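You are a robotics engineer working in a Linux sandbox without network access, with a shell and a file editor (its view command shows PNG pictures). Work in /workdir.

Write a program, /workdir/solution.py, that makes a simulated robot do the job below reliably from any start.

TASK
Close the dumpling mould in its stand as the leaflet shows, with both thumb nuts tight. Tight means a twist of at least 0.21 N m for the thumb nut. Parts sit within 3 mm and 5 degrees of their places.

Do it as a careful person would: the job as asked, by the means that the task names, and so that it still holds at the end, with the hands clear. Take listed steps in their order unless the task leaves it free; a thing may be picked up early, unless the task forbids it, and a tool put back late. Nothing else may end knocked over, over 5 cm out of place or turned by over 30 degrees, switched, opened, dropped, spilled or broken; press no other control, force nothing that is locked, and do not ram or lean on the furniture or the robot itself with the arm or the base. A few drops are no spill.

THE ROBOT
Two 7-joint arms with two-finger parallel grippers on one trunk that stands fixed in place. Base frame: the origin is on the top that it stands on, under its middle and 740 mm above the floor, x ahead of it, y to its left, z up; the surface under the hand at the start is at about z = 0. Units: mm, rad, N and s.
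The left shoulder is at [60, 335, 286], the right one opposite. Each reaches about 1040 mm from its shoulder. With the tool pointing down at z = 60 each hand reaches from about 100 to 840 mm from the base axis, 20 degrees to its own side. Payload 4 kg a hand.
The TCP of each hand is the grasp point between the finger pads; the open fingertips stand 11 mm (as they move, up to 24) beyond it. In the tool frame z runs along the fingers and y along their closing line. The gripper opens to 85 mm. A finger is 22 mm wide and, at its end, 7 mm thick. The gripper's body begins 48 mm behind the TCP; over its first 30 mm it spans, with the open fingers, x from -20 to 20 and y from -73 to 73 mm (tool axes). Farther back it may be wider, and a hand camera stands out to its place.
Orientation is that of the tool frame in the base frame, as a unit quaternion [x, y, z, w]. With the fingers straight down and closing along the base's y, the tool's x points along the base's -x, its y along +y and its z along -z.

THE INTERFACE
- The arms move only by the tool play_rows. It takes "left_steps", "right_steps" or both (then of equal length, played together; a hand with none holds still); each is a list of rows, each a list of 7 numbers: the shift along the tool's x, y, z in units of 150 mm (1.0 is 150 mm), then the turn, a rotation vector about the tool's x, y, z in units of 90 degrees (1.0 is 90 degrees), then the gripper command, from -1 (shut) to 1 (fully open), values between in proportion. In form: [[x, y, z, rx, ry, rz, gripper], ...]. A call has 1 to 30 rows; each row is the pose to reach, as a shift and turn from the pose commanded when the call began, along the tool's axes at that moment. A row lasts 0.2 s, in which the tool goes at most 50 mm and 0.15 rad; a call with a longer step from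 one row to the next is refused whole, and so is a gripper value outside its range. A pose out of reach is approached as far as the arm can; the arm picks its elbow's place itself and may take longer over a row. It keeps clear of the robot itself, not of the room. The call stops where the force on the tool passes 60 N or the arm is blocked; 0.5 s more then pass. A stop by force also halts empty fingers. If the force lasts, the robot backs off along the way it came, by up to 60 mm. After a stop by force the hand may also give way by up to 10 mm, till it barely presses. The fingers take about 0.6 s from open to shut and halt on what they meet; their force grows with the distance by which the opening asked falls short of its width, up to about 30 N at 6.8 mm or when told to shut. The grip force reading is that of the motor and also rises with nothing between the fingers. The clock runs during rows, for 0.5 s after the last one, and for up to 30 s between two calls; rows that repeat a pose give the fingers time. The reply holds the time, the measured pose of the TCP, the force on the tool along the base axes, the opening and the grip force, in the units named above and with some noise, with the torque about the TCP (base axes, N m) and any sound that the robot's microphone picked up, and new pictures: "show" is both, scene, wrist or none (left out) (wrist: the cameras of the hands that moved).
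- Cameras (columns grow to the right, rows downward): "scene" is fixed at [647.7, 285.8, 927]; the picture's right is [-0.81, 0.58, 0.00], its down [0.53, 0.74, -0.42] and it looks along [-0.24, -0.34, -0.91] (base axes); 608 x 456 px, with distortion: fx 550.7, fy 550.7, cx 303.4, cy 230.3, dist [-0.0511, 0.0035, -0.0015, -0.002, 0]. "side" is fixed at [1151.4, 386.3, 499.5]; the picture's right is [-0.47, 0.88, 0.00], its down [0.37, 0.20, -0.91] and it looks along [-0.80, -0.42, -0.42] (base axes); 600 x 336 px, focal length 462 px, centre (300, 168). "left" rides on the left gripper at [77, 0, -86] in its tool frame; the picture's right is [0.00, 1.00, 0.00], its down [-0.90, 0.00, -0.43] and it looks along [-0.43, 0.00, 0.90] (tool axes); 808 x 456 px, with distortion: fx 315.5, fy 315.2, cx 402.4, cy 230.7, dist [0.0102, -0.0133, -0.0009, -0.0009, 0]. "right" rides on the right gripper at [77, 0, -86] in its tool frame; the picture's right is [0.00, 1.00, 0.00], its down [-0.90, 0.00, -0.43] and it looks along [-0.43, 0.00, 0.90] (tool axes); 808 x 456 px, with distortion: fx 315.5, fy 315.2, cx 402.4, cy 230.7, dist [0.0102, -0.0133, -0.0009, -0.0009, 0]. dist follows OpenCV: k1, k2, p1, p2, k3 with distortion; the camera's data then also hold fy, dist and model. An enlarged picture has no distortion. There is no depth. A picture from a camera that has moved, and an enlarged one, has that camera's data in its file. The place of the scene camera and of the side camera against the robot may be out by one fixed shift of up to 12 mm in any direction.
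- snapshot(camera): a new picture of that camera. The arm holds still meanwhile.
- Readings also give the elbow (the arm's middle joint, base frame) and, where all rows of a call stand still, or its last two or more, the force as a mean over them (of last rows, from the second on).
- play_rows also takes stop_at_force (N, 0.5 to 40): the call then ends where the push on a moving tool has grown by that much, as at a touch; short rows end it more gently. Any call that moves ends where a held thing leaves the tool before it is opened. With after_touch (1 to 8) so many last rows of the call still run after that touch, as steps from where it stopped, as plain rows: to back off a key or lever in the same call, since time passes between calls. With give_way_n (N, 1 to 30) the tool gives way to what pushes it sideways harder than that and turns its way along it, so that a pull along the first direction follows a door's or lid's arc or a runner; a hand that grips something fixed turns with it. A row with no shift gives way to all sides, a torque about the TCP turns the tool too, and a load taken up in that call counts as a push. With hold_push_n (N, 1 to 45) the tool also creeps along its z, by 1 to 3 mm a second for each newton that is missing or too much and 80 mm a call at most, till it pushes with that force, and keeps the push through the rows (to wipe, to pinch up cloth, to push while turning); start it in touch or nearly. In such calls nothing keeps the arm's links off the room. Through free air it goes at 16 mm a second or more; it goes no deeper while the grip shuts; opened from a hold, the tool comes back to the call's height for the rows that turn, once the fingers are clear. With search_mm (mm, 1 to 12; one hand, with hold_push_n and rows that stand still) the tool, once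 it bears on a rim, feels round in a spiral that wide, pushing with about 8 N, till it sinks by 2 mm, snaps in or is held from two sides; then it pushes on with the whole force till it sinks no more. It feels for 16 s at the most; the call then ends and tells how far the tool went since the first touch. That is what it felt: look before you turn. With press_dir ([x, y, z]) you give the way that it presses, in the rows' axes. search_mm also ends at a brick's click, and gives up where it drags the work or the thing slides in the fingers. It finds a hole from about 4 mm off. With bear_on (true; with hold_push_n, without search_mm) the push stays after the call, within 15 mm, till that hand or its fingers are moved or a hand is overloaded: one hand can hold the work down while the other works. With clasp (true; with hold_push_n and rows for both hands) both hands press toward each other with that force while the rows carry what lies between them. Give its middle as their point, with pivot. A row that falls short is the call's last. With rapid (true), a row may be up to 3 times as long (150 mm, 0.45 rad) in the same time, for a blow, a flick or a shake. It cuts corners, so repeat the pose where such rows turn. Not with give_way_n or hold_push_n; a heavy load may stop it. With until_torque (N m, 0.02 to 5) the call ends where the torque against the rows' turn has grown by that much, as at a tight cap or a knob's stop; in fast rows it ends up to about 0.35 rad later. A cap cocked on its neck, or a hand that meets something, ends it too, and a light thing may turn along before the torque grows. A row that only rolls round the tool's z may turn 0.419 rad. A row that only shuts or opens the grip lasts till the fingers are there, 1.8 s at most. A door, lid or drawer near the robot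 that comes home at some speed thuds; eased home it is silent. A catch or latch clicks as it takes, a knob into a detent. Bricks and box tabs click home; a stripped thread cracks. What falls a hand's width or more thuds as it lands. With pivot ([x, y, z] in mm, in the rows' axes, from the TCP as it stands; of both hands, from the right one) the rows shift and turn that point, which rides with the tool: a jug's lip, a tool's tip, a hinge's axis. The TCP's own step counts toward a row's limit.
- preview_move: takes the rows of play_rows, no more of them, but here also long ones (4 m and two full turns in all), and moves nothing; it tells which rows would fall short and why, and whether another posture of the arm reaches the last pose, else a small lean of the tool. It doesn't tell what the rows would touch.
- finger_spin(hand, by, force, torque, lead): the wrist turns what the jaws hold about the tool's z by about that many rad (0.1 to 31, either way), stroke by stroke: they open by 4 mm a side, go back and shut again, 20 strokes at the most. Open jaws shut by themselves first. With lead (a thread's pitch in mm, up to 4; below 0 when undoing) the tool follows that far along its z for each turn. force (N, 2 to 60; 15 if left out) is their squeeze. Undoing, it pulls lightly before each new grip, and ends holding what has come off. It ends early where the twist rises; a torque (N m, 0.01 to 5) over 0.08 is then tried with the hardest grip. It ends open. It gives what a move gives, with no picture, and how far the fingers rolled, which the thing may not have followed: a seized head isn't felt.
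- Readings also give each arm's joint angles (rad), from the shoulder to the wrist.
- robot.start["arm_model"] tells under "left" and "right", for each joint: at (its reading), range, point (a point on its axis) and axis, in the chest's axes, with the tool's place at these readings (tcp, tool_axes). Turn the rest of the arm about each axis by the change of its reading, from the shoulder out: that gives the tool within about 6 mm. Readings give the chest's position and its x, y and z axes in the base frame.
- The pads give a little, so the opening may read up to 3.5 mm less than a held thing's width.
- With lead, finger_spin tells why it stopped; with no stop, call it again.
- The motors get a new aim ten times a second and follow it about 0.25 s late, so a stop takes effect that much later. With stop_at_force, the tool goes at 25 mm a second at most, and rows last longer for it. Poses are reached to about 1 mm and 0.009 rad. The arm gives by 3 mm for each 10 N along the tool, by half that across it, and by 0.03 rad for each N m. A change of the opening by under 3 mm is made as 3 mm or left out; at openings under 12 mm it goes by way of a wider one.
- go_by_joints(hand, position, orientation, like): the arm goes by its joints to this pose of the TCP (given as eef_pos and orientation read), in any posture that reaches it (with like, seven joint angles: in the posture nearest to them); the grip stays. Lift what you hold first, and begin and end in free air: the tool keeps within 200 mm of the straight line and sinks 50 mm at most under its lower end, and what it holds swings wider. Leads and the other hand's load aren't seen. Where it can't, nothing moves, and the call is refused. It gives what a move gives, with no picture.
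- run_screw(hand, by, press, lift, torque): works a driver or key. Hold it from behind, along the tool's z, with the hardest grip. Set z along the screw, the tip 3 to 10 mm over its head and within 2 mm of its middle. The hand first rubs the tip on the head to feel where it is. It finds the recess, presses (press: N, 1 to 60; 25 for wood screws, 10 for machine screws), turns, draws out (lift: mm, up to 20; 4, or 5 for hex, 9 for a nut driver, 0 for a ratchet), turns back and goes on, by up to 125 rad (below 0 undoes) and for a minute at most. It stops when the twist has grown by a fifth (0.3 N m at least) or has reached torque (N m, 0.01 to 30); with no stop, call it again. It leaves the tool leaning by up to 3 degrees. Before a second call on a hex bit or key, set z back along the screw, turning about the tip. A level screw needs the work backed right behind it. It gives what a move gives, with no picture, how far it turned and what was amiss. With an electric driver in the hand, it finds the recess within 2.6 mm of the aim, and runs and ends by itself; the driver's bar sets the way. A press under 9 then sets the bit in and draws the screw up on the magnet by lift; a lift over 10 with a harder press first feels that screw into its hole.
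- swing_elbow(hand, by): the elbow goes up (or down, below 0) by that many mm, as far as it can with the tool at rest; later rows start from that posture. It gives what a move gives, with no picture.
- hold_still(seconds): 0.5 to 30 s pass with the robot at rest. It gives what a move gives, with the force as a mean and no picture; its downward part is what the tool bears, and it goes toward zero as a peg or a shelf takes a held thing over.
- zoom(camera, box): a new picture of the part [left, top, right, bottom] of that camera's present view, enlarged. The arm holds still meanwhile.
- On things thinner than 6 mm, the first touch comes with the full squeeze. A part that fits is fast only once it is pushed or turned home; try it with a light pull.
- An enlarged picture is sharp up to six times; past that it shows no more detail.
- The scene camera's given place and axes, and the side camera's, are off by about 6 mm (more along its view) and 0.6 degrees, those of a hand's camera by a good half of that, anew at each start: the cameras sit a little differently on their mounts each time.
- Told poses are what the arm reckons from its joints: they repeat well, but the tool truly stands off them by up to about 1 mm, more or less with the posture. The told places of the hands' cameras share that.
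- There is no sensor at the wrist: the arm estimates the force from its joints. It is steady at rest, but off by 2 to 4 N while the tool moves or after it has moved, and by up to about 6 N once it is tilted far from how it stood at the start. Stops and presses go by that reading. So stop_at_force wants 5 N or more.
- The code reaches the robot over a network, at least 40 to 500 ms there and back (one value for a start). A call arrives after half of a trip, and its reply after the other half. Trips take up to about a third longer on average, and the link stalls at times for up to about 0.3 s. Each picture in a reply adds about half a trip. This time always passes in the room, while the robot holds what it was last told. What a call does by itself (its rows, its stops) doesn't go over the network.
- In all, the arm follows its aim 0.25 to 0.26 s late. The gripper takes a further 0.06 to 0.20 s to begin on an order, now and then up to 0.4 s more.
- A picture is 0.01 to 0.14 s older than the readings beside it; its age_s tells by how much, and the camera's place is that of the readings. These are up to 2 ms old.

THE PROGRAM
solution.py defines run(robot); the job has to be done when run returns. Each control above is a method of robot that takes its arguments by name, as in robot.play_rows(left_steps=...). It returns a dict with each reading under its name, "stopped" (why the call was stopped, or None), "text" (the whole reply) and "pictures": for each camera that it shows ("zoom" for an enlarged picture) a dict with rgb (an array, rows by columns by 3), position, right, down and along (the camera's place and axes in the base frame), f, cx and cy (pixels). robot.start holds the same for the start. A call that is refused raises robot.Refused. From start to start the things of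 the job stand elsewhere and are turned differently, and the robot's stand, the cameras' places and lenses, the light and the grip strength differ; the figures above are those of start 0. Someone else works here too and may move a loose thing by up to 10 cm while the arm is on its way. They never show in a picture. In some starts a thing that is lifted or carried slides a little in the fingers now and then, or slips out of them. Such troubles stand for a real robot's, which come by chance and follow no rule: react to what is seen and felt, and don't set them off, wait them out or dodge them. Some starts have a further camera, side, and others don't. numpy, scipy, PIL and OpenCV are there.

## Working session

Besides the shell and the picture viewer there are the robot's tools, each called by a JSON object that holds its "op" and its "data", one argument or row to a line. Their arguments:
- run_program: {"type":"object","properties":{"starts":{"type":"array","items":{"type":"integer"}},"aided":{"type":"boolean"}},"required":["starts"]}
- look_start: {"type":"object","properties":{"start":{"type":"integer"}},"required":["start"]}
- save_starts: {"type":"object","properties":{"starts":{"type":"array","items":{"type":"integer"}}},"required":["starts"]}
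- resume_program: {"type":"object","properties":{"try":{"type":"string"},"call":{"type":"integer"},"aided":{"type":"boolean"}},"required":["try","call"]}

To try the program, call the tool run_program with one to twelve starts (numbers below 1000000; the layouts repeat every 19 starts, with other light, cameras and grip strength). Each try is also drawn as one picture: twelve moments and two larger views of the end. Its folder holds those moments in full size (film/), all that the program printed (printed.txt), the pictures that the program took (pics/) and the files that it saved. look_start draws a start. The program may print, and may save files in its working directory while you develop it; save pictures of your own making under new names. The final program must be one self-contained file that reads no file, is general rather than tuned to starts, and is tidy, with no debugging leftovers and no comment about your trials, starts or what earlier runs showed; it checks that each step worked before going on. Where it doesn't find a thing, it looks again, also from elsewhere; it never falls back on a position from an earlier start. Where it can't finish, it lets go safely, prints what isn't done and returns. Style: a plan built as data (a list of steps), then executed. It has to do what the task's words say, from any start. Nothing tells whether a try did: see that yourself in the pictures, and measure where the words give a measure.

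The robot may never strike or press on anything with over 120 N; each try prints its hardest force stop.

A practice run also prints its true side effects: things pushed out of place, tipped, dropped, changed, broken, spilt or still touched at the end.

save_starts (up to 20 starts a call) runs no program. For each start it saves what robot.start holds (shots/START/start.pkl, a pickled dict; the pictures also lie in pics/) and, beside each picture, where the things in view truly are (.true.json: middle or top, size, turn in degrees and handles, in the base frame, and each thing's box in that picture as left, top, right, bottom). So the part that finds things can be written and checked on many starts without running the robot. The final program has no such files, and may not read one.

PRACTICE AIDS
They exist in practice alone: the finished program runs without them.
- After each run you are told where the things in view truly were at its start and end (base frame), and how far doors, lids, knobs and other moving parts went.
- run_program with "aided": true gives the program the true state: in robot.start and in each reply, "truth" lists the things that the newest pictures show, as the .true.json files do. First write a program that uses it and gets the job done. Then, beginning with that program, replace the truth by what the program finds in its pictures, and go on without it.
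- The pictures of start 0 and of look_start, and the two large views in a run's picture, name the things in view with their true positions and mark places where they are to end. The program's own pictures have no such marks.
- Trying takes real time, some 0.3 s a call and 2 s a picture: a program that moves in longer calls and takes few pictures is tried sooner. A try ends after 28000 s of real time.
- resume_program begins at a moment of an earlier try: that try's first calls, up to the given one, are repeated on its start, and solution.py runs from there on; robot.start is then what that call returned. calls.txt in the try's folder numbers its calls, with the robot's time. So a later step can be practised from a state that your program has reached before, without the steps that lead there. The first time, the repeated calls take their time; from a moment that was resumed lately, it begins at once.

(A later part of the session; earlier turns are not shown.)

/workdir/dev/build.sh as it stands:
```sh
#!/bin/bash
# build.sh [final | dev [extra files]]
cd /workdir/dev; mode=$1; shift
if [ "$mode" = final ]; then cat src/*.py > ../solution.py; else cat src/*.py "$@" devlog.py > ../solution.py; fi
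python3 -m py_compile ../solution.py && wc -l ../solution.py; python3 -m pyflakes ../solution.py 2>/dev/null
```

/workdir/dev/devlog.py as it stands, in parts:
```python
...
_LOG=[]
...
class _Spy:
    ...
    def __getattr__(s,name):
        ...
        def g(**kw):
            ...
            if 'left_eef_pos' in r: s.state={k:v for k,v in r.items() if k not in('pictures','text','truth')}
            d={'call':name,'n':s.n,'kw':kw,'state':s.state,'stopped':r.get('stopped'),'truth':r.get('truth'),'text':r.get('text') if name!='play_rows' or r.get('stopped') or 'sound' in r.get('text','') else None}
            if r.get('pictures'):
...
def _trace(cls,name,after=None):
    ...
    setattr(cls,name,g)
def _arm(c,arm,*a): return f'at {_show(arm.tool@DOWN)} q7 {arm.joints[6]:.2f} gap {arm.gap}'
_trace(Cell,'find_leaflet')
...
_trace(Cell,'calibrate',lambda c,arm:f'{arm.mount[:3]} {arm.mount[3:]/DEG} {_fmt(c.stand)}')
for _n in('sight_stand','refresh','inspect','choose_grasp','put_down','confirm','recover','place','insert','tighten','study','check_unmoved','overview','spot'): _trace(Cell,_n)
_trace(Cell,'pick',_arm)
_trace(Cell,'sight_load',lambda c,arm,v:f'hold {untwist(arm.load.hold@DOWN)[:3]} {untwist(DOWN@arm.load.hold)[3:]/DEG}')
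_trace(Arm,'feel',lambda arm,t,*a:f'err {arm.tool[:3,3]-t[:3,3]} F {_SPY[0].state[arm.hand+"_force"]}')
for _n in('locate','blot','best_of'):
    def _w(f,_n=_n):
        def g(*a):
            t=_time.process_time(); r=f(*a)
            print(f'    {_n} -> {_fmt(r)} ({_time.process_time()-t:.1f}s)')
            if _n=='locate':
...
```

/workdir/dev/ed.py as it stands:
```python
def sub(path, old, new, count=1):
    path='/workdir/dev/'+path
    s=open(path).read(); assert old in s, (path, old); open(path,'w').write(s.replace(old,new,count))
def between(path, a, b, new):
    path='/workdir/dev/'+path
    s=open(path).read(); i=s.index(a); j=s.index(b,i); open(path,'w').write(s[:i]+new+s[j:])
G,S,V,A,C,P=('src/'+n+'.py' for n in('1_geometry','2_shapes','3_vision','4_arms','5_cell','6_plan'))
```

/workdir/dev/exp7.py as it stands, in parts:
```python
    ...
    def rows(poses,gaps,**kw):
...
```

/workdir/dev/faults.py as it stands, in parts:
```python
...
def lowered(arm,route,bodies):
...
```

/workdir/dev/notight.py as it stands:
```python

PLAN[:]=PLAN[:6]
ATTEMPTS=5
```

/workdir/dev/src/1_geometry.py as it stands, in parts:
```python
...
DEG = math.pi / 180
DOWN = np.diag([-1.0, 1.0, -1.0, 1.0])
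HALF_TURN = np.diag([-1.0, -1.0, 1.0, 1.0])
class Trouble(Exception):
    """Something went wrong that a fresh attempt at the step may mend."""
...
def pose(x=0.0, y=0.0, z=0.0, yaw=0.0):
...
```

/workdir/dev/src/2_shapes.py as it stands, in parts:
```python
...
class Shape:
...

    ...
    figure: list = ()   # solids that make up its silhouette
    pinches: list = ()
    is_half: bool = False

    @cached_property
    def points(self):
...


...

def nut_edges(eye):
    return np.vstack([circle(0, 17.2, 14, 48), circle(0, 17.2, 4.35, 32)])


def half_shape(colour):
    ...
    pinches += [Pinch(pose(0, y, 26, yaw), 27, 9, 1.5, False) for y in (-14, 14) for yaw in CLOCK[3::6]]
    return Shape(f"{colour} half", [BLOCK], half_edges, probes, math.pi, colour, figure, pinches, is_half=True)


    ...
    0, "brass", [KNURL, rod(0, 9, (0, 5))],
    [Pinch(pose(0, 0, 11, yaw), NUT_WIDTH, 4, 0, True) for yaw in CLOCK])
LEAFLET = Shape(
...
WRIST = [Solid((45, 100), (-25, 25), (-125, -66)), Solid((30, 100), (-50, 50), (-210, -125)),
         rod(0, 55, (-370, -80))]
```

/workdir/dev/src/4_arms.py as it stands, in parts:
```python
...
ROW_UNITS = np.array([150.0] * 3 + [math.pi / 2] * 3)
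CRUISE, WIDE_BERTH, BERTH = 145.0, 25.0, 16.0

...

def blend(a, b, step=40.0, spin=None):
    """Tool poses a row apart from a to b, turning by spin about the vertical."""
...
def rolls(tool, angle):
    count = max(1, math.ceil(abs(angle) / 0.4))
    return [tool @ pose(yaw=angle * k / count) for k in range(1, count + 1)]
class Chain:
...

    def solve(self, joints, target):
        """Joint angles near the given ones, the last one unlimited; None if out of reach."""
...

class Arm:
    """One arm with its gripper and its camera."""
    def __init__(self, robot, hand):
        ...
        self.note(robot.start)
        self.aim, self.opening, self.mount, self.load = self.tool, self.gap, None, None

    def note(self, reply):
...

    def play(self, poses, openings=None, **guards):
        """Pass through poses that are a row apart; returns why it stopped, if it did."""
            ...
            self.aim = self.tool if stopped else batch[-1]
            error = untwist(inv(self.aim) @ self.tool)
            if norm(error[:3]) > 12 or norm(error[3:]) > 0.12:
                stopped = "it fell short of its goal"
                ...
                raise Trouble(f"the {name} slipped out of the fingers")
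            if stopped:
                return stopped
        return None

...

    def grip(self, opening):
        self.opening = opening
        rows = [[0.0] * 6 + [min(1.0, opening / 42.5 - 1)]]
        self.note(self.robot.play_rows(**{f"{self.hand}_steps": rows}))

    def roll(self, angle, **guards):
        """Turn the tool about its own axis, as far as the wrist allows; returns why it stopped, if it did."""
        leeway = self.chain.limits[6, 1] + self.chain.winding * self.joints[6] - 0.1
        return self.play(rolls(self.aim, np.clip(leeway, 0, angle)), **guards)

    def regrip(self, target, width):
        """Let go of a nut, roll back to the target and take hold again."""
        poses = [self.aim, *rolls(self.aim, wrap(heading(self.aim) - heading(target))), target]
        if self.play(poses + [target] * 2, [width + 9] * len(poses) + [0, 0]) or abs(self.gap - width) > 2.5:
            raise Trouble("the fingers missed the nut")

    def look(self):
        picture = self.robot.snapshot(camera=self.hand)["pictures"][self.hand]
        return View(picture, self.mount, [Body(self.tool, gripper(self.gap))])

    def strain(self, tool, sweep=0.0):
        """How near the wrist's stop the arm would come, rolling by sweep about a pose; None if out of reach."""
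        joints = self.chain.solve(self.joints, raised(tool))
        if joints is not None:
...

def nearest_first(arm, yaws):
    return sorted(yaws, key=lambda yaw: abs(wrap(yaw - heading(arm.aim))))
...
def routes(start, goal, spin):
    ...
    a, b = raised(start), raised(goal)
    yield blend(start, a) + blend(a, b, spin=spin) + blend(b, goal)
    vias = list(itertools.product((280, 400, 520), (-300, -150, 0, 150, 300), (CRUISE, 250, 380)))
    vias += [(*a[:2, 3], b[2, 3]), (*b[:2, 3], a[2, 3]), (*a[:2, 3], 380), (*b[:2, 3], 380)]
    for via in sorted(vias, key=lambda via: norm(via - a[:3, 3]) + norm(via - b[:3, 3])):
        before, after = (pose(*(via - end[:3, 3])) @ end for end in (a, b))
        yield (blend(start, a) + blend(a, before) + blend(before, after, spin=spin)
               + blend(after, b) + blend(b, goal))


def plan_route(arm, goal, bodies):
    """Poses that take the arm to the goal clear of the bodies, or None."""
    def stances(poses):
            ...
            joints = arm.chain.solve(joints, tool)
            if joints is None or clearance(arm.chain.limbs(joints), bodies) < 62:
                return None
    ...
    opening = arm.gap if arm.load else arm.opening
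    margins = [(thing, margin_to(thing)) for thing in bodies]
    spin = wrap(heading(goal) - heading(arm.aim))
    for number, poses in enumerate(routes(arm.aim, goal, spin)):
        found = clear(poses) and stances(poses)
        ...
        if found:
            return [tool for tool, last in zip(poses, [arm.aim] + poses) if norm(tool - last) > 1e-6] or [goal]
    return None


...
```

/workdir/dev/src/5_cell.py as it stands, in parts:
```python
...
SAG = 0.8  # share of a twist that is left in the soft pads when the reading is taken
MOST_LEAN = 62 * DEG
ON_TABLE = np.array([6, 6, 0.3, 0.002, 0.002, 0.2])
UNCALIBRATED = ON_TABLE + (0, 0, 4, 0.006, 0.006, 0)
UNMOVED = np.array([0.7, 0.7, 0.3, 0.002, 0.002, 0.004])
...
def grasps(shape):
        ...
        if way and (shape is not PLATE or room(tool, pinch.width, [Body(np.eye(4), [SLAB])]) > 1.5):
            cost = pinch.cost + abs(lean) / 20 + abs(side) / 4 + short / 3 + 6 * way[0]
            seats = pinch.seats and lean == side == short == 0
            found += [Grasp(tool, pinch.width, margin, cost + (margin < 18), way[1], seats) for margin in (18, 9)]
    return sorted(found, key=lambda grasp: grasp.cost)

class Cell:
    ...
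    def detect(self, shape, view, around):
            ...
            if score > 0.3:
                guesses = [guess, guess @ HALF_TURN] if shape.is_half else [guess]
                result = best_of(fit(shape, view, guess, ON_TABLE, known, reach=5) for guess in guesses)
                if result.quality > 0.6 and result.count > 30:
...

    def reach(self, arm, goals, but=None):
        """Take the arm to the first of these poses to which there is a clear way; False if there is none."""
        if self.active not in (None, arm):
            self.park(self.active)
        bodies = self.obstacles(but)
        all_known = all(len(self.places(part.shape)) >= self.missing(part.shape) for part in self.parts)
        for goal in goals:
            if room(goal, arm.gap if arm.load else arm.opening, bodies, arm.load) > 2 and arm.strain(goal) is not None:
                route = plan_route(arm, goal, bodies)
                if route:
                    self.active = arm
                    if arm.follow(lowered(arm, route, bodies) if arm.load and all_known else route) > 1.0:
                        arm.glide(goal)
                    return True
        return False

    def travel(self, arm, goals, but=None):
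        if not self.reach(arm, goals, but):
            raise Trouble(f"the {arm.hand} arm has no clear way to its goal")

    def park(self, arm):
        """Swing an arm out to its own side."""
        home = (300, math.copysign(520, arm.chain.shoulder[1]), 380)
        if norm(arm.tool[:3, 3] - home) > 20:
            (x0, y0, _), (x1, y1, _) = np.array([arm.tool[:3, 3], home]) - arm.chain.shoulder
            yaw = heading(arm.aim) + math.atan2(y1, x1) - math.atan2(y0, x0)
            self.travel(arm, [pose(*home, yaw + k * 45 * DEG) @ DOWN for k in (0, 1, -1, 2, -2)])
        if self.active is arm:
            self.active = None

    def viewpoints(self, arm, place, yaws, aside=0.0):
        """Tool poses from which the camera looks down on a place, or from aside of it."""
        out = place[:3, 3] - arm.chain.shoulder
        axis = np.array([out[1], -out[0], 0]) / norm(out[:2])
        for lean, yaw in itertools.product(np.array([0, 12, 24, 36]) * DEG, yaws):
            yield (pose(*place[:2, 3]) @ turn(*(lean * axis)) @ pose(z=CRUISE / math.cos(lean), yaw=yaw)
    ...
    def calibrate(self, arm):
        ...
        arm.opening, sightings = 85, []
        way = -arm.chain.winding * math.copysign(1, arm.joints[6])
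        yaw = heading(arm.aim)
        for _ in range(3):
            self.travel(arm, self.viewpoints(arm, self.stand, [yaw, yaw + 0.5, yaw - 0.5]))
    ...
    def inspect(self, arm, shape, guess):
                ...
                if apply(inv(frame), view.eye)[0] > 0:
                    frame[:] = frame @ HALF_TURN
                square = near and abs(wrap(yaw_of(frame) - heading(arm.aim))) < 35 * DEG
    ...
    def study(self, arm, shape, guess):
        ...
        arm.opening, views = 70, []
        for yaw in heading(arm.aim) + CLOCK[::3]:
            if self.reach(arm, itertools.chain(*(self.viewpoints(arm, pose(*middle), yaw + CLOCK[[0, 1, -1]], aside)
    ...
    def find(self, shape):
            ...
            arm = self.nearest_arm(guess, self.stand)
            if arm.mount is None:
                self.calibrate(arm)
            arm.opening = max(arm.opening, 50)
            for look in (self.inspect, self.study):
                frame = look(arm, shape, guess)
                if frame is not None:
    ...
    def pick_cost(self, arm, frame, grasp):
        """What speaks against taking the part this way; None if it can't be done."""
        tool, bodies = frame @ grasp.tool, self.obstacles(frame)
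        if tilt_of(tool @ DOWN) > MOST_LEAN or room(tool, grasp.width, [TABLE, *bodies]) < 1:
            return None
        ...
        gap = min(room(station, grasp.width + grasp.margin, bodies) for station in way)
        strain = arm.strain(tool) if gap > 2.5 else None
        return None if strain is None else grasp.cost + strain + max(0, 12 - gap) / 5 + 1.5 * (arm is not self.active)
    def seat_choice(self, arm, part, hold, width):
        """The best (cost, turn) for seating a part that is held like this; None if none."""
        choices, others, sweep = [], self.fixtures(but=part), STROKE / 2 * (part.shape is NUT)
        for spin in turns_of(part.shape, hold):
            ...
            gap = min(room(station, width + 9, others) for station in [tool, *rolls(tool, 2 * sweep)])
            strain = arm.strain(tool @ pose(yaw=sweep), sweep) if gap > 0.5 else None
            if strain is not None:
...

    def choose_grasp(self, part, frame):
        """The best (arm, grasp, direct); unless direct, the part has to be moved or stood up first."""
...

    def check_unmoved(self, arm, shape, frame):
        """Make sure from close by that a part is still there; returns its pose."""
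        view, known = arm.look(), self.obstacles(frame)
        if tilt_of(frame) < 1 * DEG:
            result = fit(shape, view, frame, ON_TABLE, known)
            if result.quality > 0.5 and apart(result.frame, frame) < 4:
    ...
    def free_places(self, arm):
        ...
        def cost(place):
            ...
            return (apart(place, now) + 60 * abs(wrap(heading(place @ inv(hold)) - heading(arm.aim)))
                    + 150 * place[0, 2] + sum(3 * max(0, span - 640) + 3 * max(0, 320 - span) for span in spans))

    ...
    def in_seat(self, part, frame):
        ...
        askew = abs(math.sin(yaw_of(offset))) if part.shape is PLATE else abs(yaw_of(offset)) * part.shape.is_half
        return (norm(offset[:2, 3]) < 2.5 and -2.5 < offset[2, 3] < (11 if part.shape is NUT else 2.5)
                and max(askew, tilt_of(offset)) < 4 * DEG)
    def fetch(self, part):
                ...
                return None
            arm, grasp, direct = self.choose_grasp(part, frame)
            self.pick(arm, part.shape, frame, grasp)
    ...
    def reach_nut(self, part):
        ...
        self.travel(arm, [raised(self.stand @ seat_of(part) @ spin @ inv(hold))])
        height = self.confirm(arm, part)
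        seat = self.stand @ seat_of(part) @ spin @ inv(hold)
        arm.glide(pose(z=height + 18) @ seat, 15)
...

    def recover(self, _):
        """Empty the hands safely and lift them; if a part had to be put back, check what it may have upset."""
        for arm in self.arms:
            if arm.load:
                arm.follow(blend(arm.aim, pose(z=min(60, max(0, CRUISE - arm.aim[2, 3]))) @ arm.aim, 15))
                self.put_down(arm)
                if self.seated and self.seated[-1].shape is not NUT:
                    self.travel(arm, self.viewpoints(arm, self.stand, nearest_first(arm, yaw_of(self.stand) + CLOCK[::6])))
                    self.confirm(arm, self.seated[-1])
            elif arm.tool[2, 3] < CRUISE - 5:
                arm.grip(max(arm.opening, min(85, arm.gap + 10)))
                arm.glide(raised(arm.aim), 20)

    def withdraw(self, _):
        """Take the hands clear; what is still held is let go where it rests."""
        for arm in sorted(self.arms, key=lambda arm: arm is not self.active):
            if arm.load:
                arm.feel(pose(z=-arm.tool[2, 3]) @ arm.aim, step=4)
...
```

```bash
cd /workdir/dev; rm -rf src_v2; cp -r src src_v2; python3 - <<'E'
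from ed import *
# ---- shapes
sub(S,'''def nut_edges(eye):
    return''','''def nut_edges(eye):
    if eye[2] < 0:
        return np.vstack([circle(0, 4.8, 14, 40), circle(0, -0.2, 8.7, 48), circle(0, -0.2, 4.35, 16)])
    return''')
sub(S,'''    pinches: list = ()
    is_half: bool = False
''','''    pinches: list = ()
    twins: list = ()    # other poses in which it looks much the same from above
    is_half: bool = False
''')
sub(S,'''    return Shape(f"{colour} half", [BLOCK], half_edges, probes, math.pi, colour, figure, pinches, is_half=True)''',
'''    return Shape(f"{colour} half", [BLOCK], half_edges, probes, math.pi, colour, figure, pinches, [HALF_TURN], True)''')
sub(S,'''    [Pinch(pose(0, 0, 11, yaw), NUT_WIDTH, 4, 0, True) for yaw in CLOCK])''',
'''    [Pinch(pose(0, 0, 11, yaw), NUT_WIDTH, 4, 0, True) for yaw in CLOCK],
    [pose(z=17) @ DOWN])''')
sub(S,'''         rod(0, 55, (-370, -80))]
''','''         rod(0, 55, (-370, -80))]
MAST = [Solid((-200, 25), (-35, 35), (0, 900)), rod(55, 70, (0, 130))]
COLUMN = [rod(0, 70, (0, 450))]
''')
# ---- arms
between(A,'def blend(','def blend(','''def steep(tool):
    """The pose itself or, if it leans far, the upright one with the same heading."""
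    return tool if tilt_of(tool @ DOWN) < 26 * DEG else pose(*tool[:3, 3], heading(tool)) @ DOWN


''')
sub(A,'''    count = max(1, math.ceil(abs(angle) / 0.4))''','''    count = max(1, math.ceil(abs(angle) / 0.2))''')
between(A,'    def solve(','class Arm:','''    def solve(self, joints, target, mobility=1.0):
        """Joint angles by the least motion from the given ones, the last joint unlimited.

        None if the pose is out of reach, or needs a wrist so straight that it might flip.
        """
        low, high = self.limits[:6].T + np.array([[0.05, 0.05, 0.05, 0.33, 0.05, 0.05], [-0.05] * 6])
        joints = joints.copy()
        for _ in range(60):
            tool, points, axes = self.forward(joints)
            error = np.r_[target[:3, 3] - tool[:3, 3], 300 * untwist(target @ inv(tool))[3:]]
            if norm(error) < 0.5:
                return joints if joints[5] > 0.08 + 0.5 * tilt_of(target @ DOWN) and abs(joints[4]) < 1.9 else None
            slopes = np.vstack([np.cross(axes, tool[:3, 3] - points).T, 300 * axes.T]) * mobility
            error *= min(1, 120 / norm(error))
            joints += slopes.T @ np.linalg.solve(slopes @ slopes.T + 100 * np.eye(6), error) * mobility
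            joints[:6] = np.clip(joints[:6], low, high)
        return None

    def posture(self, tool):
        """The joint angles for a pose with the elbow at its highest, or None."""
        joints, mobility = np.array([0, 0.7, 0, 1.4, 0, 1.0, 0]), np.array([1, 1, 0, 1, 1, 1, 1])
        nearby = self.shoulder + (tool[:3, 3] - self.shoulder) * 550 / norm(tool[:2, 3] - self.shoulder[:2])
        joints = self.solve(joints, pose(*nearby[:2], CRUISE, heading(tool)) @ DOWN, mobility)
        if joints is not None:
            joints[6] = wrap(joints[6])
            joints = self.solve(joints, tool, mobility)
        return joints

    def limbs(self, joints):
        """Points along the upper arm and the forearm."""
        shoulder, elbow, wrist = self.forward(joints)[1][[1, 3, 5]]
        return np.vstack([np.linspace(shoulder, elbow, 10), np.linspace(elbow, wrist, 10)])

    def droop(self, joints):
        """How much higher the elbow could stand with the tool at rest."""
        elbow, wrist = self.forward(joints)[1][[3, 5]] - self.shoulder
        axis = wrist / norm(wrist)
        out = elbow - (elbow @ axis) * axis
        return norm(out) * norm(axis[:2]) - out[2]


''')
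sub(A,'''        self.aim, self.opening, self.mount, self.load = self.tool, self.gap, None, None
''','''        self.aim, self.opening, self.mount, self.load, self.hemmed = self.tool, self.gap, None, None, False
        x, y, _ = self.chain.shoulder
        self.berth = (x + 260, y + math.copysign(325, y), 380)
        self.neighbours = [Body(np.eye(4), MAST), Body(pose(x, -y), COLUMN)]
''')
between(A,'    def play(','            error = untwist(inv(self.aim) @ self.tool)\n            if norm','''    def rows(self, poses, openings):
        return {f"{self.hand}_steps": [
            [*(untwist(inv(self.aim) @ frame) / ROW_UNITS).tolist(), min(1.0, opening / 42.5 - 1)]
            for frame, opening in zip(poses, openings)]}

    def can_follow(self, poses):
        """Ask the robot whether it would get through the poses."""
        poses = poses[::-math.ceil(len(poses) / 30)][::-1]
        return "fall short" not in self.robot.preview_move(**self.rows(poses, [self.opening] * 30))["text"]

    def play(self, poses, openings=None, **guards):
        """Pass through poses that are a row apart; returns why it stopped, if it did."""
        openings = openings or [self.opening] * len(poses)
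        self.opening = openings[-1]
        for first in range(0, len(poses), 21):
            batch = poses[first:first + 21]
            reply = self.robot.play_rows(**self.rows(batch, openings[first:]), **guards)
            stopped = self.note(reply)
            self.aim = self.tool if stopped else batch[-1]
''')
sub(A,'''        if stopped:
            raise Trouble(f"the {self.hand} arm was stopped: {stopped}")''','''        if stopped:
            self.hemmed = True
            raise Trouble(f"the {self.hand} arm was stopped: {stopped}")''')
between(A,'    def grip(','    def roll(','''    def grip(self, opening):
        self.opening = opening
        self.note(self.robot.play_rows(**{f"{self.hand}_steps": [[0.0] * 6 + [min(1.0, opening / 42.5 - 1)]]}))

    def lift_elbow(self):
        droop = self.chain.droop(self.joints)
        if droop > 30 and steep(self.aim) is self.aim:
            self.note(self.robot.swing_elbow(hand=self.hand, by=droop - 5))

    def unwind(self):
        """Rise high over everything and go by the joints to a plain posture at the arm's own side."""
        self.play(blend(self.aim, raised(self.aim, 420)))
        goal = raised(pose(*self.berth, math.pi) @ DOWN, 420)
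        self.note(self.robot.go_by_joints(
            hand=self.hand, position=goal[:3, 3].tolist(), like=self.chain.posture(goal).tolist(),
            orientation=Rotation.from_matrix(goal[:3, :3]).as_quat().tolist()))
        self.aim, self.hemmed = self.tool, False

    def freer_way(self):
        """The sense, 1 or -1, in which the heading can turn the farther."""
        return -self.chain.winding * math.copysign(1, self.joints[6])

''')
between(A,'    def strain(','def nearest_first','''    def strain(self, tool, bodies, sweep=0.0):
        """How near the wrist's stop the arm would come, rolling by sweep about a pose; None if it can't stand so."""
        joints = self.chain.posture(tool)
        if joints is None or clearance(self.chain.limbs(joints), bodies) < LIMB:
            return None
        return max(0.0, abs(wrap(joints[6])) + sweep - 2.3)


''')
sub(A,'CRUISE, WIDE_BERTH, BERTH = 145.0, 25.0, 16.0','CRUISE, WIDE_BERTH, BERTH, LIMB = 145.0, 25.0, 16.0, 66.0')
between(A,'    yield blend(start, a) + blend(a, b, spin=spin)','def plan_route','''    vias = list(itertools.product((280, 400, 520), (-300, -150, 0, 150, 300), (CRUISE, 250, 380)))
    vias += [(*a[:2, 3], b[2, 3]), (*b[:2, 3], a[2, 3]), (*a[:2, 3], 380), (*b[:2, 3], 380)]
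    vias.sort(key=lambda via: norm(via - a[:3, 3]) + norm(via - b[:3, 3]))
    for points in [(a[:3, 3], b[:3, 3]), *zip(vias, vias)]:
        before, after = (pose(*(point - end[:3, 3])) @ steep(end) for point, end in zip(points, (a, b)))
        yield (blend(start, a) + blend(a, before) + blend(before, after, spin=spin)
               + blend(after, b) + blend(b, goal))


''')
sub(A,'''def plan_route(arm, goal, bodies):
    """Poses that take the arm to the goal clear of the bodies, or None."""''','''def clear_routes(arm, goal, bodies):
    """Lists of poses that take the arm to the goal clear of the bodies."""''')
sub(A,'clearance(arm.chain.limbs(joints), bodies) < 62:','clearance(arm.chain.limbs(joints), bodies) < least_limb:')
sub(A,'''    margins = [(thing, margin_to(thing)) for thing in bodies]
''','''    margins = [(thing, margin_to(thing)) for thing in bodies]
    least_limb = min(LIMB, clearance(arm.chain.limbs(arm.joints), bodies) - 3)
''')
sub(A,'''            return [tool for tool, last in zip(poses, [arm.aim] + poses) if norm(tool - last) > 1e-6] or [goal]
    return None
''','''            yield [tool for tool, last in zip(poses, [arm.aim] + poses) if norm(tool - last) > 1e-6] or [goal]
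''')
# ---- cell
sub(C,'''                guesses = [guess, guess @ HALF_TURN] if shape.is_half else [guess]
''','''                guesses = [guess, *(guess @ twin for twin in shape.twins)]
''')
between(C,'    def reach(','    def viewpoints(','''    def reach(self, arm, goals, but=None):
        """Take the arm to the first of these poses to which there is a clear way; False if there is none."""
        if self.active not in (None, arm):
            self.park(self.active)
        arm.lift_elbow()
        bodies, opening = self.obstacles(but) + arm.neighbours, arm.gap if arm.load else arm.opening
        all_known = all(len(self.places(part.shape)) >= self.missing(part.shape) for part in self.parts)
        for goal in goals:
            if room(goal, opening, bodies, arm.load) < 2 or arm.strain(goal, bodies) is None:
                continue
            for route in itertools.islice(clear_routes(arm, goal, bodies), 3):
                route = lowered(arm, route, bodies) if arm.load and all_known else route
                if arm.can_follow(route):
                    self.active = arm
                    if arm.follow(route) > 1.0:
                        arm.glide(goal)
                    return True
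        return False

    def travel(self, arm, goals, but=None):
        if not self.reach(arm, goals, but):
            arm.hemmed = True
            raise Trouble(f"the {arm.hand} arm has no clear way to its goal")

    def park(self, arm):
        """Swing an arm out to its own side."""
        if norm(arm.tool[:2, 3] - arm.berth[:2]) > 20:
            (x0, y0, _), (x1, y1, _) = np.array([arm.tool[:3, 3], arm.berth]) - arm.chain.shoulder
            yaw = heading(arm.aim) + math.atan2(y1, x1) - math.atan2(y0, x0)
            if not self.reach(arm, [pose(*arm.berth, yaw + k * 45 * DEG) @ DOWN for k in (0, 1, -1, 2, -2)]):
                arm.unwind()
        if self.active is arm:
            self.active = None

''')
sub(C,'''        way = -arm.chain.winding * math.copysign(1, arm.joints[6])
        yaw = heading(arm.aim)
''','''        yaw, way = heading(arm.aim), arm.freer_way()
''')
sub(C,'''        for yaw in heading(arm.aim) + CLOCK[::3]:''','''        for yaw in heading(arm.aim) + arm.freer_way() * CLOCK[::3]:''')
sub(C,'''        tool, bodies = frame @ grasp.tool, self.obstacles(frame)
''','''        tool, bodies = frame @ grasp.tool, self.obstacles(frame) + arm.neighbours
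''')
sub(C,'strain = arm.strain(tool) if gap > 2.5 else None','strain = arm.strain(tool, bodies) if gap > 2.5 else None')
sub(C,'''        choices, others, sweep = [], self.fixtures(but=part), STROKE / 2 * (part.shape is NUT)''',
'''        choices, others, sweep = [], self.fixtures(but=part) + arm.neighbours, STROKE / 2 * (part.shape is NUT)''')
sub(C,'arm.strain(tool @ pose(yaw=sweep), sweep)','arm.strain(tool @ pose(yaw=sweep), others, sweep)')
between(C,'    def choose_grasp(','    def check_unmoved','''    def grasp_choices(self, part, frame):
        """Ways (arm, grasp, direct) to take a part, the best first; unless direct, it is to be set down again."""
        queue = []
        for grasp in grasps(part.shape):
            while queue and queue[0][0] <= grasp.cost:
                yield queue.pop(0)[1:]
            for arm in self.arms:
                cost = self.pick_cost(arm, frame, grasp)
                if cost is not None:
                    seat = grasp.seats and self.seat_choice(arm, part, inv(grasp.tool), grasp.width)
                    queue.append((cost + (seat[0] if seat else DETOUR * grasp.seats), arm, grasp, bool(seat)))
                    queue.sort(key=lambda choice: choice[0])
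        yield from (choice[1:] for choice in queue)

    def approach(self, part, frame):
        """Bring open fingers close to a part; returns the choice for which that worked."""
        tried = []
        for arm, grasp, direct in self.grasp_choices(part, frame):
            if any(arm is other and norm(grasp.tool[:3, :3] - tool[:3, :3]) < 0.1 for other, tool in tried):
                continue
            if arm.mount is None:
                self.calibrate(arm)
            arm.opening = grasp.width + grasp.margin
            if self.reach(arm, [frame @ grasp.tool @ pose(z=-38)], but=frame):
                return arm, grasp, direct
            tried.append((arm, grasp.tool))
        raise Trouble(f"there is no way to take hold of the {part.name}")

''')
sub(C,'''        if tilt_of(frame) < 1 * DEG:
            result = fit''','''        if abs(frame[2, 2]) > math.cos(1 * DEG):
            result = fit''')
sub(C,'''        if arm.mount is None:
            self.calibrate(arm)
        arm.opening = grasp.width + grasp.margin
        self.travel(arm, [frame @ grasp.tool @ pose(z=-38)], but=frame)
        frame[:]''','''        frame[:]''')
sub(C,'self.choose_grasp(part, frame)','self.approach(part, frame)')
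sub(C,'''            cost = pinch.cost + abs(lean) / 20 + abs(side) / 4 + short / 3 + 6 * way[0]
            seats = pinch.seats and lean == side == short == 0
''','''            seats = pinch.seats and lean == side == short == 0
            cost = pinch.cost + abs(lean) / 20 + abs(side) / 4 + short / 3 + DETOUR * (way[0] + (not seats))
''')
sub(C,'MOST_LEAN = 62 * DEG\n','MOST_LEAN = 62 * DEG\nDETOUR = 6  # what it costs, among the drawbacks of a grasp, to set the part down and take it again\n')
sub(C,'150 * place[0, 2]','150 * abs(place[0, 2])')
sub(C,'''        return (norm(offset[:2, 3]) < 2.5 and -2.5 < offset[2, 3] < (11 if part.shape is NUT else 2.5)''',
'''        return (norm(offset[:2, 3]) < 2.5 and -4 < offset[2, 3] < (11 if part.shape is NUT else 4)''')
sub(C,'''        height = self.confirm(arm, part)
        seat = self.stand''','''        arm.lift_elbow()
        height = self.confirm(arm, part)
        seat = self.stand''')
between(C,'    def recover(','    def withdraw(','''    def recover(self, _):
        """Lift the hands and empty them safely; if a part had to be put back, check what it may have upset."""
        for arm in self.arms:
            if arm.tool[2, 3] < CRUISE - 5:
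                if not arm.load:
                    arm.grip(max(arm.opening, min(85, arm.gap + 10)))
                arm.play(blend(arm.aim, raised(arm.aim), 20))
            if arm.hemmed:
                arm.unwind()
            if arm.load:
                self.put_down(arm)
                if self.seated and self.seated[-1].shape is not NUT:
                    yaws = nearest_first(arm, yaw_of(self.stand) + CLOCK[::6])
                    self.travel(arm, self.viewpoints(arm, self.stand, yaws))
                    self.confirm(arm, self.seated[-1])

''')
sub('devlog.py',"'choose_grasp'","'approach'")
sub('devlog.py',"_trace(Cell,'pick',_arm)","_trace(Cell,'pick',_arm)\n_trace(Arm,'unwind',lambda a:f'{a.joints}')\n_cf=Arm.can_follow\ndef _c(arm,p):\n    r=_cf(arm,p)\n    if not r: print('    preview:',_LOG[-1]['text'][-260:])\n    return r\nArm.can_follow=_c")
sub('devlog.py',"q7 {arm.joints[6]:.2f} gap {arm.gap}'","q {arm.joints} droop {arm.chain.droop(arm.joints):.0f} gap {arm.gap}'")
sub('devlog.py',"""if name!='play_rows' or r.get('stopped') or 'sound' in r.get('text','') else None""","""if name!='play_rows' or r.get('stopped') or 'sound' in r.get('text','') or 'reach' in r.get('text','') else None""")
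E
./build.sh dev notight.py
cat > t_nut.py <<'E'
from t_fit import *
L=load('021_start0'); P=pics(L); m,stand=mount_of('021_start0','right'); D={d['n']:d for d in L}
ims=[]
for n in (214,216,219,227,229,251,253,256,271):
    v=mkview(P,n,m,'right')
    for x in D[n]['truth']:
        if x['name']=='thumb nut':
            g=pose(x['centre'][0]+1.5,x['centre'][1]-1,0)
            if not v.sees(apply(g,[(0,0,17)]))[0]: continue
            fs=[fit(NUT,v,G,(6,6,.3,.002,.002,.2),reach=5) for G in (g,g@NUT.twins[0])]
            print(n,x['tilt'],x['centre'],[(round(f.quality,2),f.count,f.frame[:3,3]) for f in fs])
            if x['tilt']>90: ims.append(draw(v,[(NUT,fs[1])],5,(400,400)))
mont(ims,'a',3)
E
python3 t_nut.py
```

```text
1739 ../solution.py
214 0 [355.0, -93.0, 9.0] [(0.86, 69, array([356.47, -93.08,  -0.  ])), (0.29, 30, array([355.61, -92.87,  17.  ]))]
214 0 [318.0, -29.0, 9.0] [(0.72, 58, array([318.79, -29.62,  -0.  ])), (0.19, 20, array([318.67, -29.08,  17.  ]))]
216 0 [355.0, -93.0, 9.0] [(0.94, 75, array([356.43, -92.91,  -0.03])), (0.21, 22, array([356.46, -92.88,  17.  ]))]
216 0 [318.0, -29.0, 9.0] [(0.88, 70, array([318.77, -29.47,  -0.03])), (0.22, 23, array([318.79, -29.44,  16.99]))]
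219 0 [355.0, -93.0, 9.0] [(0.96, 77, array([356.05, -92.92,  -0.06])), (0.33, 34, array([360.85, -92.77,  17.01]))]
219 0 [318.0, -29.0, 9.0] [(0.85, 68, array([318.43, -29.44,  -0.06])), (0.21, 22, array([318.39, -29.4 ,  16.98]))]
227 180 [423.0, -18.0, 9.0] [(0.62, 50, array([424.29, -17.65,  -0.01])), (0.84, 87, array([423.8 , -17.86,  17.01]))]
229 180 [423.0, -18.0, 9.0] [(0.57, 46, array([423.07, -17.15,  -0.  ])), (0.88, 92, array([423.38, -17.58,  17.  ]))]
229 0 [318.0, -29.0, 9.0] [(0.95, 76, array([318.58, -29.22,  -0.01])), (0.25, 26, array([317.75, -30.45,  17.01]))]
251 180 [428.0, -40.0, 9.0] [(0.71, 57, array([429.15, -42.26,   0.  ])), (0.77, 80, array([429.  , -40.04,  17.  ]))]
251 0 [318.0, -29.0, 9.0] [(1.0, 80, array([318.86, -29.3 ,  -0.01])), (0.42, 44, array([316.31, -27.6 ,  17.02]))]
253 180 [428.0, -40.0, 9.0] [(0.51, 41, array([429.85, -40.15,  -0.  ])), (0.71, 74, array([429.57, -39.99,  16.99]))]
256 180 [428.0, -40.0, 9.0] [(0.47, 38, array([429.87, -40.38,  -0.01])), (0.63, 66, array([429.58, -40.08,  16.97]))]
271 180 [513.0, -124.0, 9.0] [(0.57, 46, array([ 514.23, -122.49,   -0.01])), (0.85, 88, array([ 513.93, -124.06,   17.  ]))]
271 0 [318.0, -29.0, 9.0] [(0.95, 76, array([319.16, -29.75,   0.  ])), (0.19, 20, array([319.13, -30.13,  17.  ]))]
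```

View /workdir/pics/a.png

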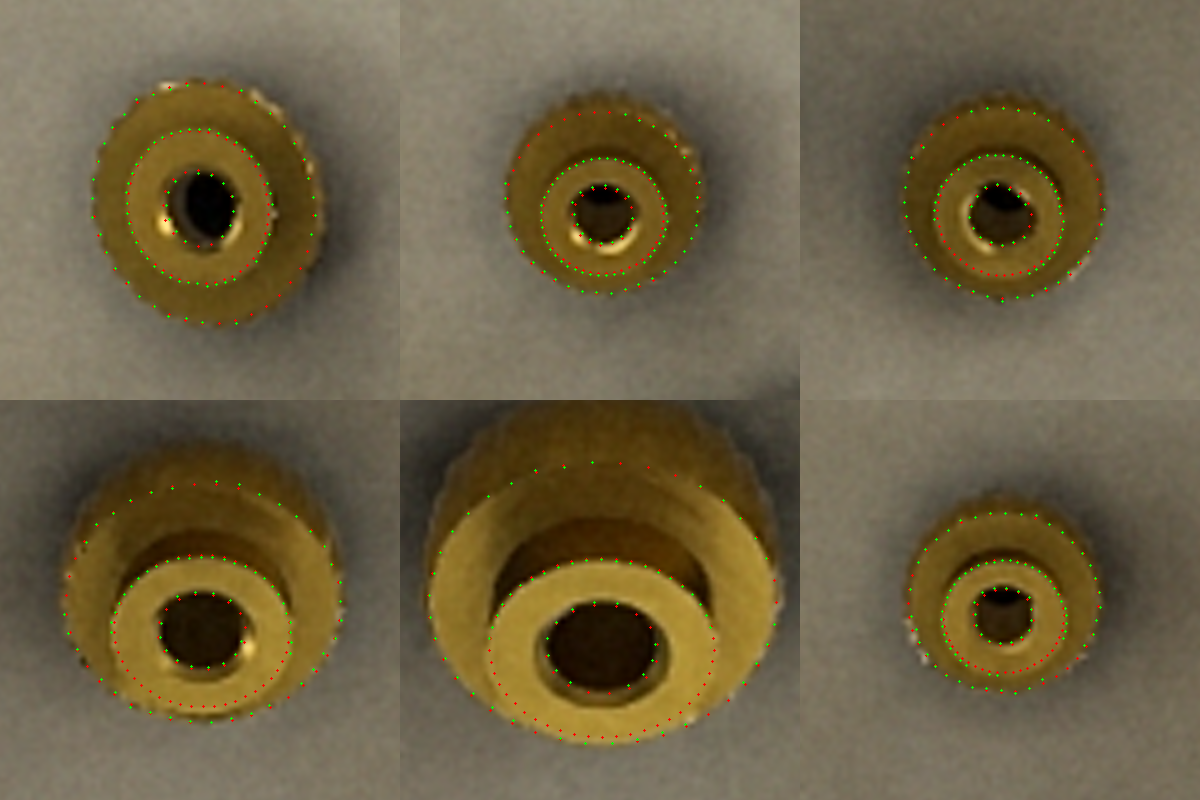

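```bash
cd /workdir/dev; cat > t_nut2.py <<'E'
from t_fit import *
import dataclasses
L=load('021_start0'); P=pics(L); m,stand=mount_of('021_start0','right'); D={d['n']:d for d in L}
V=[(mkview(P,n,m,'right'),pose(*[x for x in D[n]['truth'] if x['tilt']==180][0]['centre'][:2])@NUT.twins[0]) for n in (227,229,251,253,256,271)]
for rb,zk,rk in itertools.product((8.7,9.0,9.2),(4.8,5.4,6),(14,14.4)):
    N=dataclasses.replace(NUT,edges=lambda eye:np.vstack([circle(0,zk,rk,40),circle(0,-.2,rb,48),circle(0,-.2,4.35,16)]))
    q=[fit(N,v,g,(6,6,.3,.002,.002,.2),reach=5).quality for v,g in V]; print(rb,zk,rk,np.array(q),round(np.mean(q),2))
E
python3 t_nut2.py
cat > t_post.py <<'E'
import glob,pickle,time
exec(''.join(open(f).read() for f in sorted(glob.glob('src/[1-4]*.py'))))
np.set_printoptions(suppress=True,precision=2,linewidth=220)
S=pickle.load(open('/workdir/shots/0/start.pkl','rb'))
for h in ('left','right'):
    ch=Chain(S,h); t=time.time(); n=0
    print(h,ch.posture(pose(320,math.copysign(660,ch.shoulder[1]),420,math.pi)@DOWN))
    for x in range(800,100,-50):
        row=''
        for y in range(600,-601,-50):
            r=[ch.posture(pose(x,y,35,yaw)@DOWN) for yaw in CLOCK[::2]]; n+=6
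            row+=str(sum(j is not None for j in r))
        print(x,row)
    print((time.time()-t)/n)
ch=Chain(S,'left')
for xy in ((300,100),(400,0),(550,0),(650,-100)):
  for lean in (30,45,60):
    print(xy,lean,''.join('x' if ch.posture(pose(*xy,35,yaw)@DOWN@turn(y=lean*DEG)) is not None else '.' for yaw in np.arange(24)*15*DEG))
j=ch.posture(pose(450,0,35)@DOWN); print(j,ch.droop(j),ch.droop(np.array(S['left_joint angles'])))
E
python3 t_post.py
```

```text
8.7 4.8 14 [0.81 0.88 0.81 0.71 0.62 0.85] 0.78
8.7 4.8 14.4 [0.8  0.78 0.79 0.6  0.38 0.81] 0.69
8.7 5.4 14 [0.75 0.88 0.88 0.71 0.62 0.91] 0.79
8.7 5.4 14.4 [0.8  0.81 0.75 0.65 0.38 0.79] 0.7
8.7 6 14 [0.75 0.82 0.9  0.67 0.57 0.94] 0.78
8.7 6 14.4 [0.83 0.82 0.75 0.65 0.52 0.77] 0.72
9.0 4.8 14 [0.89 0.88 0.9  0.67 0.59 0.89] 0.8
9.0 4.8 14.4 [0.86 0.76 0.76 0.71 0.6  0.81] 0.75
9.0 5.4 14 [0.88 0.86 0.9  0.79 0.77 0.92] 0.85
9.0 5.4 14.4 [0.87 0.79 0.81 0.73 0.58 0.82] 0.76
9.0 6 14 [0.86 0.83 0.9  0.77 0.8  0.92] 0.85
9.0 6 14.4 [0.88 0.8  0.88 0.78 0.68 0.87] 0.81
9.2 4.8 14 [0.86 0.82 0.85 0.68 0.67 0.88] 0.79
9.2 4.8 14.4 [0.84 0.68 0.77 0.62 0.48 0.85] 0.71
9.2 5.4 14 [0.87 0.88 0.87 0.77 0.65 0.89] 0.82
9.2 5.4 14.4 [0.87 0.72 0.87 0.65 0.5  0.87] 0.75
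9.2 6 14 [0.84 0.81 0.88 0.77 0.7  0.93] 0.82
9.2 6 14.4 [0.88 0.74 0.82 0.67 0.6  0.87] 0.76
left [-0.91  0.26  0.    1.19  0.    1.69  0.91]
800 0000000000000000000000000
750 0066666666000000000000000
700 6666666666666000000000000
650 6666666666666600000000000
600 6666666666666660000000000
550 6666666666666666000000000
500 6666666666666666600000000
450 6666666666666666660000000
400 6666666666666666666000000
350 6666666666666666666000000
300 6666000666666666666600000
250 6660000006666666666600000
200 6600000000666666666600000
150 6000000000066666666600000
0.007554610343206497
right [-0.91  0.26  0.    1.19  0.    1.69  0.91]
800 0000000000000000000000000
750 0000000000000006666666600
700 0000000000006666666666666
650 0000000000066666666666666
600 0000000000666666666666666
550 0000000006666666666666666
500 0000000066666666666666666
450 0000000666666666666666666
400 0000006666666666666666666
350 0000006666666666666666666
300 0000026666666666660006666
250 0000066666666666000000666
200 0000066666666660000000066
150 0000066666666600000000006
0.007579474222092401
(300, 100) 30 xxxxxx.......xxxxxxxxxxx
(300, 100) 45 xxxxxx.......xxxxxxxxxxx
(300, 100) 60 xxxxxxx......xxxxxxxxxxx
(400, 0) 30 xxxxxxx.....xxxxxxxxxxxx
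(400, 0) 45 xxxxxxx.....xxxxxxxxxxxx
(400, 0) 60 .xxxxxx.....xxxxxxx.....
(550, 0) 30 .xxxxxxx....xxxxxxxx....
(550, 0) 45 ..xxxxxx.....xxxxx......
(550, 0) 60 ...xxxxx.....xxxx.......
(650, -100) 30 .....xxxx..xxxxx........
(650, -100) 45 .....xxx....xxx.........
(650, -100) 60 .....xxx....xxx.........
[ 0.7   0.8   0.    1.62 -0.    0.73  2.44] 0.037687677920530405 10.379238903403262
```

```bash
cd /workdir/dev; python3 - <<'E'
from ed import *
sub(S,'circle(0, 4.8, 14, 40), circle(0, -0.2, 8.7, 48)','circle(0, 5.4, 14, 40), circle(0, -0.2, 9, 48)')
E
./build.sh dev
```

```text
1736 ../solution.py
```

{"op": "run_program", "data": {
  "starts": [0,7,10,17],
  "aided": true
}}

```text
start 0: the program ran to its end; ended at 744 s after 413 calls; force stops 0; side effects: none; picture: runs/024_start0/film.png
truly, at the start (base frame, mm): mould stand middle [545.0, 20.0, 41.0], turned 73.0 degrees; pink mould half middle [711.0, 18.0, 26.0], turned 73.0 degrees; blue mould half middle [402.0, 8.0, 26.0], turned -103.0 degrees; funnel plate middle [613.0, -150.0, 16.0], turned 179.0 degrees; thumb nut middle [355.0, -93.0, 9.0], turned -91.0 degrees; thumb nut middle [318.0, -29.0, 9.0], turned 61.0 degrees; leaflet middle [444.0, -324.0, 133.0], turned -176.0 degrees
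truly, at the end (base frame, mm): mould stand middle [545.0, 20.0, 41.0], turned 73.0 degrees; pink mould half middle [542.0, 8.0, 40.0], turned 73.0 degrees; blue mould half middle [549.0, 32.0, 40.0], turned -107.0 degrees; funnel plate middle [545.0, 20.0, 82.0], turned 73.0 degrees; thumb nut middle [560.0, 70.0, 80.0], turned 135.0 degrees; thumb nut middle [530.0, -30.0, 80.0], turned -9.0 degrees
Could not start the first thumb nut: the right arm has no clear way to its goal.
The thumb nut by the pink half is down, but not shown tight, at 0.16 N m.
The thumb nut by the blue half is tight at 0.24 N m.
cpu 38 calls 413

start 7: the program ran to its end; ended at 3091 s after 1296 calls; force stops 0; side effects: none; picture: runs/024_start7/film.png
truly, at the start (base frame, mm): mould stand middle [357.0, 66.0, 41.0], turned 76.0 degrees; pink mould half middle [273.0, 244.0, 26.0], turned 179.0 degrees; blue mould half middle [388.0, -97.0, 26.0], turned -132.0 degrees; funnel plate middle [501.0, 304.0, 16.0], turned -95.0 degrees; thumb nut middle [500.0, -63.0, 9.0], turned -89.0 degrees; thumb nut middle [517.0, -138.0, 9.0], turned 173.0 degrees; leaflet middle [673.0, 112.0, 133.0], turned -83.0 degrees
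truly, at the end (base frame, mm): mould stand middle [356.0, 65.0, 41.0], turned 75.0 degrees; pink mould half middle [354.0, 53.0, 40.0], turned 75.0 degrees; blue mould half middle [360.0, 78.0, 40.0], turned -104.0 degrees; funnel plate middle [356.0, 65.0, 82.0], turned -105.0 degrees; thumb nut middle [360.0, -210.0, 9.0], turned -81.0 degrees; thumb nut middle [343.0, 15.0, 80.0], turned 91.0 degrees
Could not lay the funnel plate on: the funnel plate slipped out of the fingers.
Could not start the first thumb nut: the thumb nut has moved.
Could not start the first thumb nut: the thumb nut slipped out of the fingers.
Could not start the first thumb nut: the thumb nut slipped out of the fingers.
Could not start the first thumb nut: the thumb nut has moved.
Could not start the second thumb nut: the right arm was stopped: it fell short of its goal.
Could not start the second thumb nut: the right arm has no clear way to its goal.
Could not recover: the thumb nut slipped out of the fingers.
Could not start the second thumb nut: the right arm has no clear way to its goal.
Could not start the second thumb nut: the right arm has no clear way to its goal.
Could not start the second thumb nut: the right arm has no clear way to its goal.
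Could not recover: the thumb nut slipped out of the fingers.
Could not start the second thumb nut: the right arm has no clear way to its goal.
Could not recover: the thumb nut slipped out of the fingers.
Could not start the second thumb nut: the right arm has no clear way to its goal.
Could not start the second thumb nut: the right arm has no clear way to its goal.
The thumb nut by the pink half is tight at 0.23 N m.
Not done: start the second thumb nut.
Not done: tighten the second thumb nut.
cpu 2006 calls 1296

start 10: the program ran to its end; ended at 642 s after 387 calls; force stops 0; side effects: none; picture: runs/024_start10/film.png
truly, at the start (base frame, mm): mould stand middle [428.0, 92.0, 41.0], turned -29.0 degrees; pink mould half middle [592.0, 106.0, 26.0], turned 81.0 degrees; blue mould half middle [431.0, -102.0, 26.0], turned -47.0 degrees; funnel plate middle [787.0, 100.0, 16.0], turned -84.0 degrees; thumb nut middle [457.0, -32.0, 9.0], turned 179.0 degrees; thumb nut middle [232.0, 41.0, 9.0], turned 138.0 degrees; leaflet middle [511.0, -261.0, 133.0], turned 178.0 degrees
truly, at the end (base frame, mm): mould stand middle [428.0, 92.0, 41.0], turned -30.0 degrees; pink mould half middle [417.0, 98.0, 40.0], turned -29.0 degrees; blue mould half middle [439.0, 86.0, 40.0], turned 151.0 degrees; funnel plate middle [428.0, 92.0, 82.0], turned 150.0 degrees; thumb nut middle [382.0, 118.0, 80.0], turned -57.0 degrees; thumb nut middle [473.0, 67.0, 80.0], turned -99.0 degrees
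The thumb nut by the pink half is down, but not shown tight, at 0.18 N m.
The thumb nut by the blue half is down, but not shown tight, at 0.21 N m.
cpu 30 calls 387

start 17: the program ran to its end; ended at 1167 s after 641 calls; force stops 0; side effects: none; picture: runs/024_start17/film.png
truly, at the start (base frame, mm): mould stand middle [303.0, 141.0, 41.0], turned -7.0 degrees; pink mould half middle [254.0, 318.0, 26.0], turned -131.0 degrees; blue mould half middle [430.0, -96.0, 26.0], turned 160.0 degrees; funnel plate middle [430.0, 338.0, 16.0], turned 107.0 degrees; thumb nut middle [507.0, -1.0, 9.0], turned 72.0 degrees; thumb nut middle [298.0, 22.0, 9.0], turned -133.0 degrees; leaflet middle [662.0, 221.0, 133.0], turned -93.0 degrees
truly, at the end (base frame, mm): mould stand middle [287.0, 145.0, 41.0], turned -8.0 degrees; pink mould half middle [275.0, 147.0, 40.0], turned -8.0 degrees; blue mould half middle [300.0, 143.0, 40.0], turned 172.0 degrees; funnel plate middle [287.0, 145.0, 82.0], turned -8.0 degrees; thumb nut middle [507.0, -1.0, 9.0], turned 72.0 degrees; thumb nut middle [338.0, 137.0, 80.0], turned 104.0 degrees
Could not start the first thumb nut: something is in the way of the thumb nut by the pink half.
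Could not start the first thumb nut: the thumb nut has moved.
Could not start the first thumb nut: the thumb nut has moved.
Could not start the first thumb nut: the left arm has no clear way to its goal.
Could not start the first thumb nut: something is in the way of the thumb nut by the pink half.
Could not start the first thumb nut: the left arm has no clear way to its goal.
Could not start the first thumb nut: something is in the way of the thumb nut by the pink half.
Could not start the first thumb nut: the left arm has no clear way to its goal.
Could not start the second thumb nut: the left arm has no clear way to its goal.
Could not start the second thumb nut: the left arm has no clear way to its goal.
Could not start the second thumb nut: the left arm has no clear way to its goal.
Could not start the second thumb nut: the left arm has no clear way to its goal.
Could not start the second thumb nut: the left arm has no clear way to its goal.
The thumb nut by the blue half is tight at 0.32 N m.
Not done: start the first thumb nut.
Not done: tighten the first thumb nut.
cpu 202 calls 641
```

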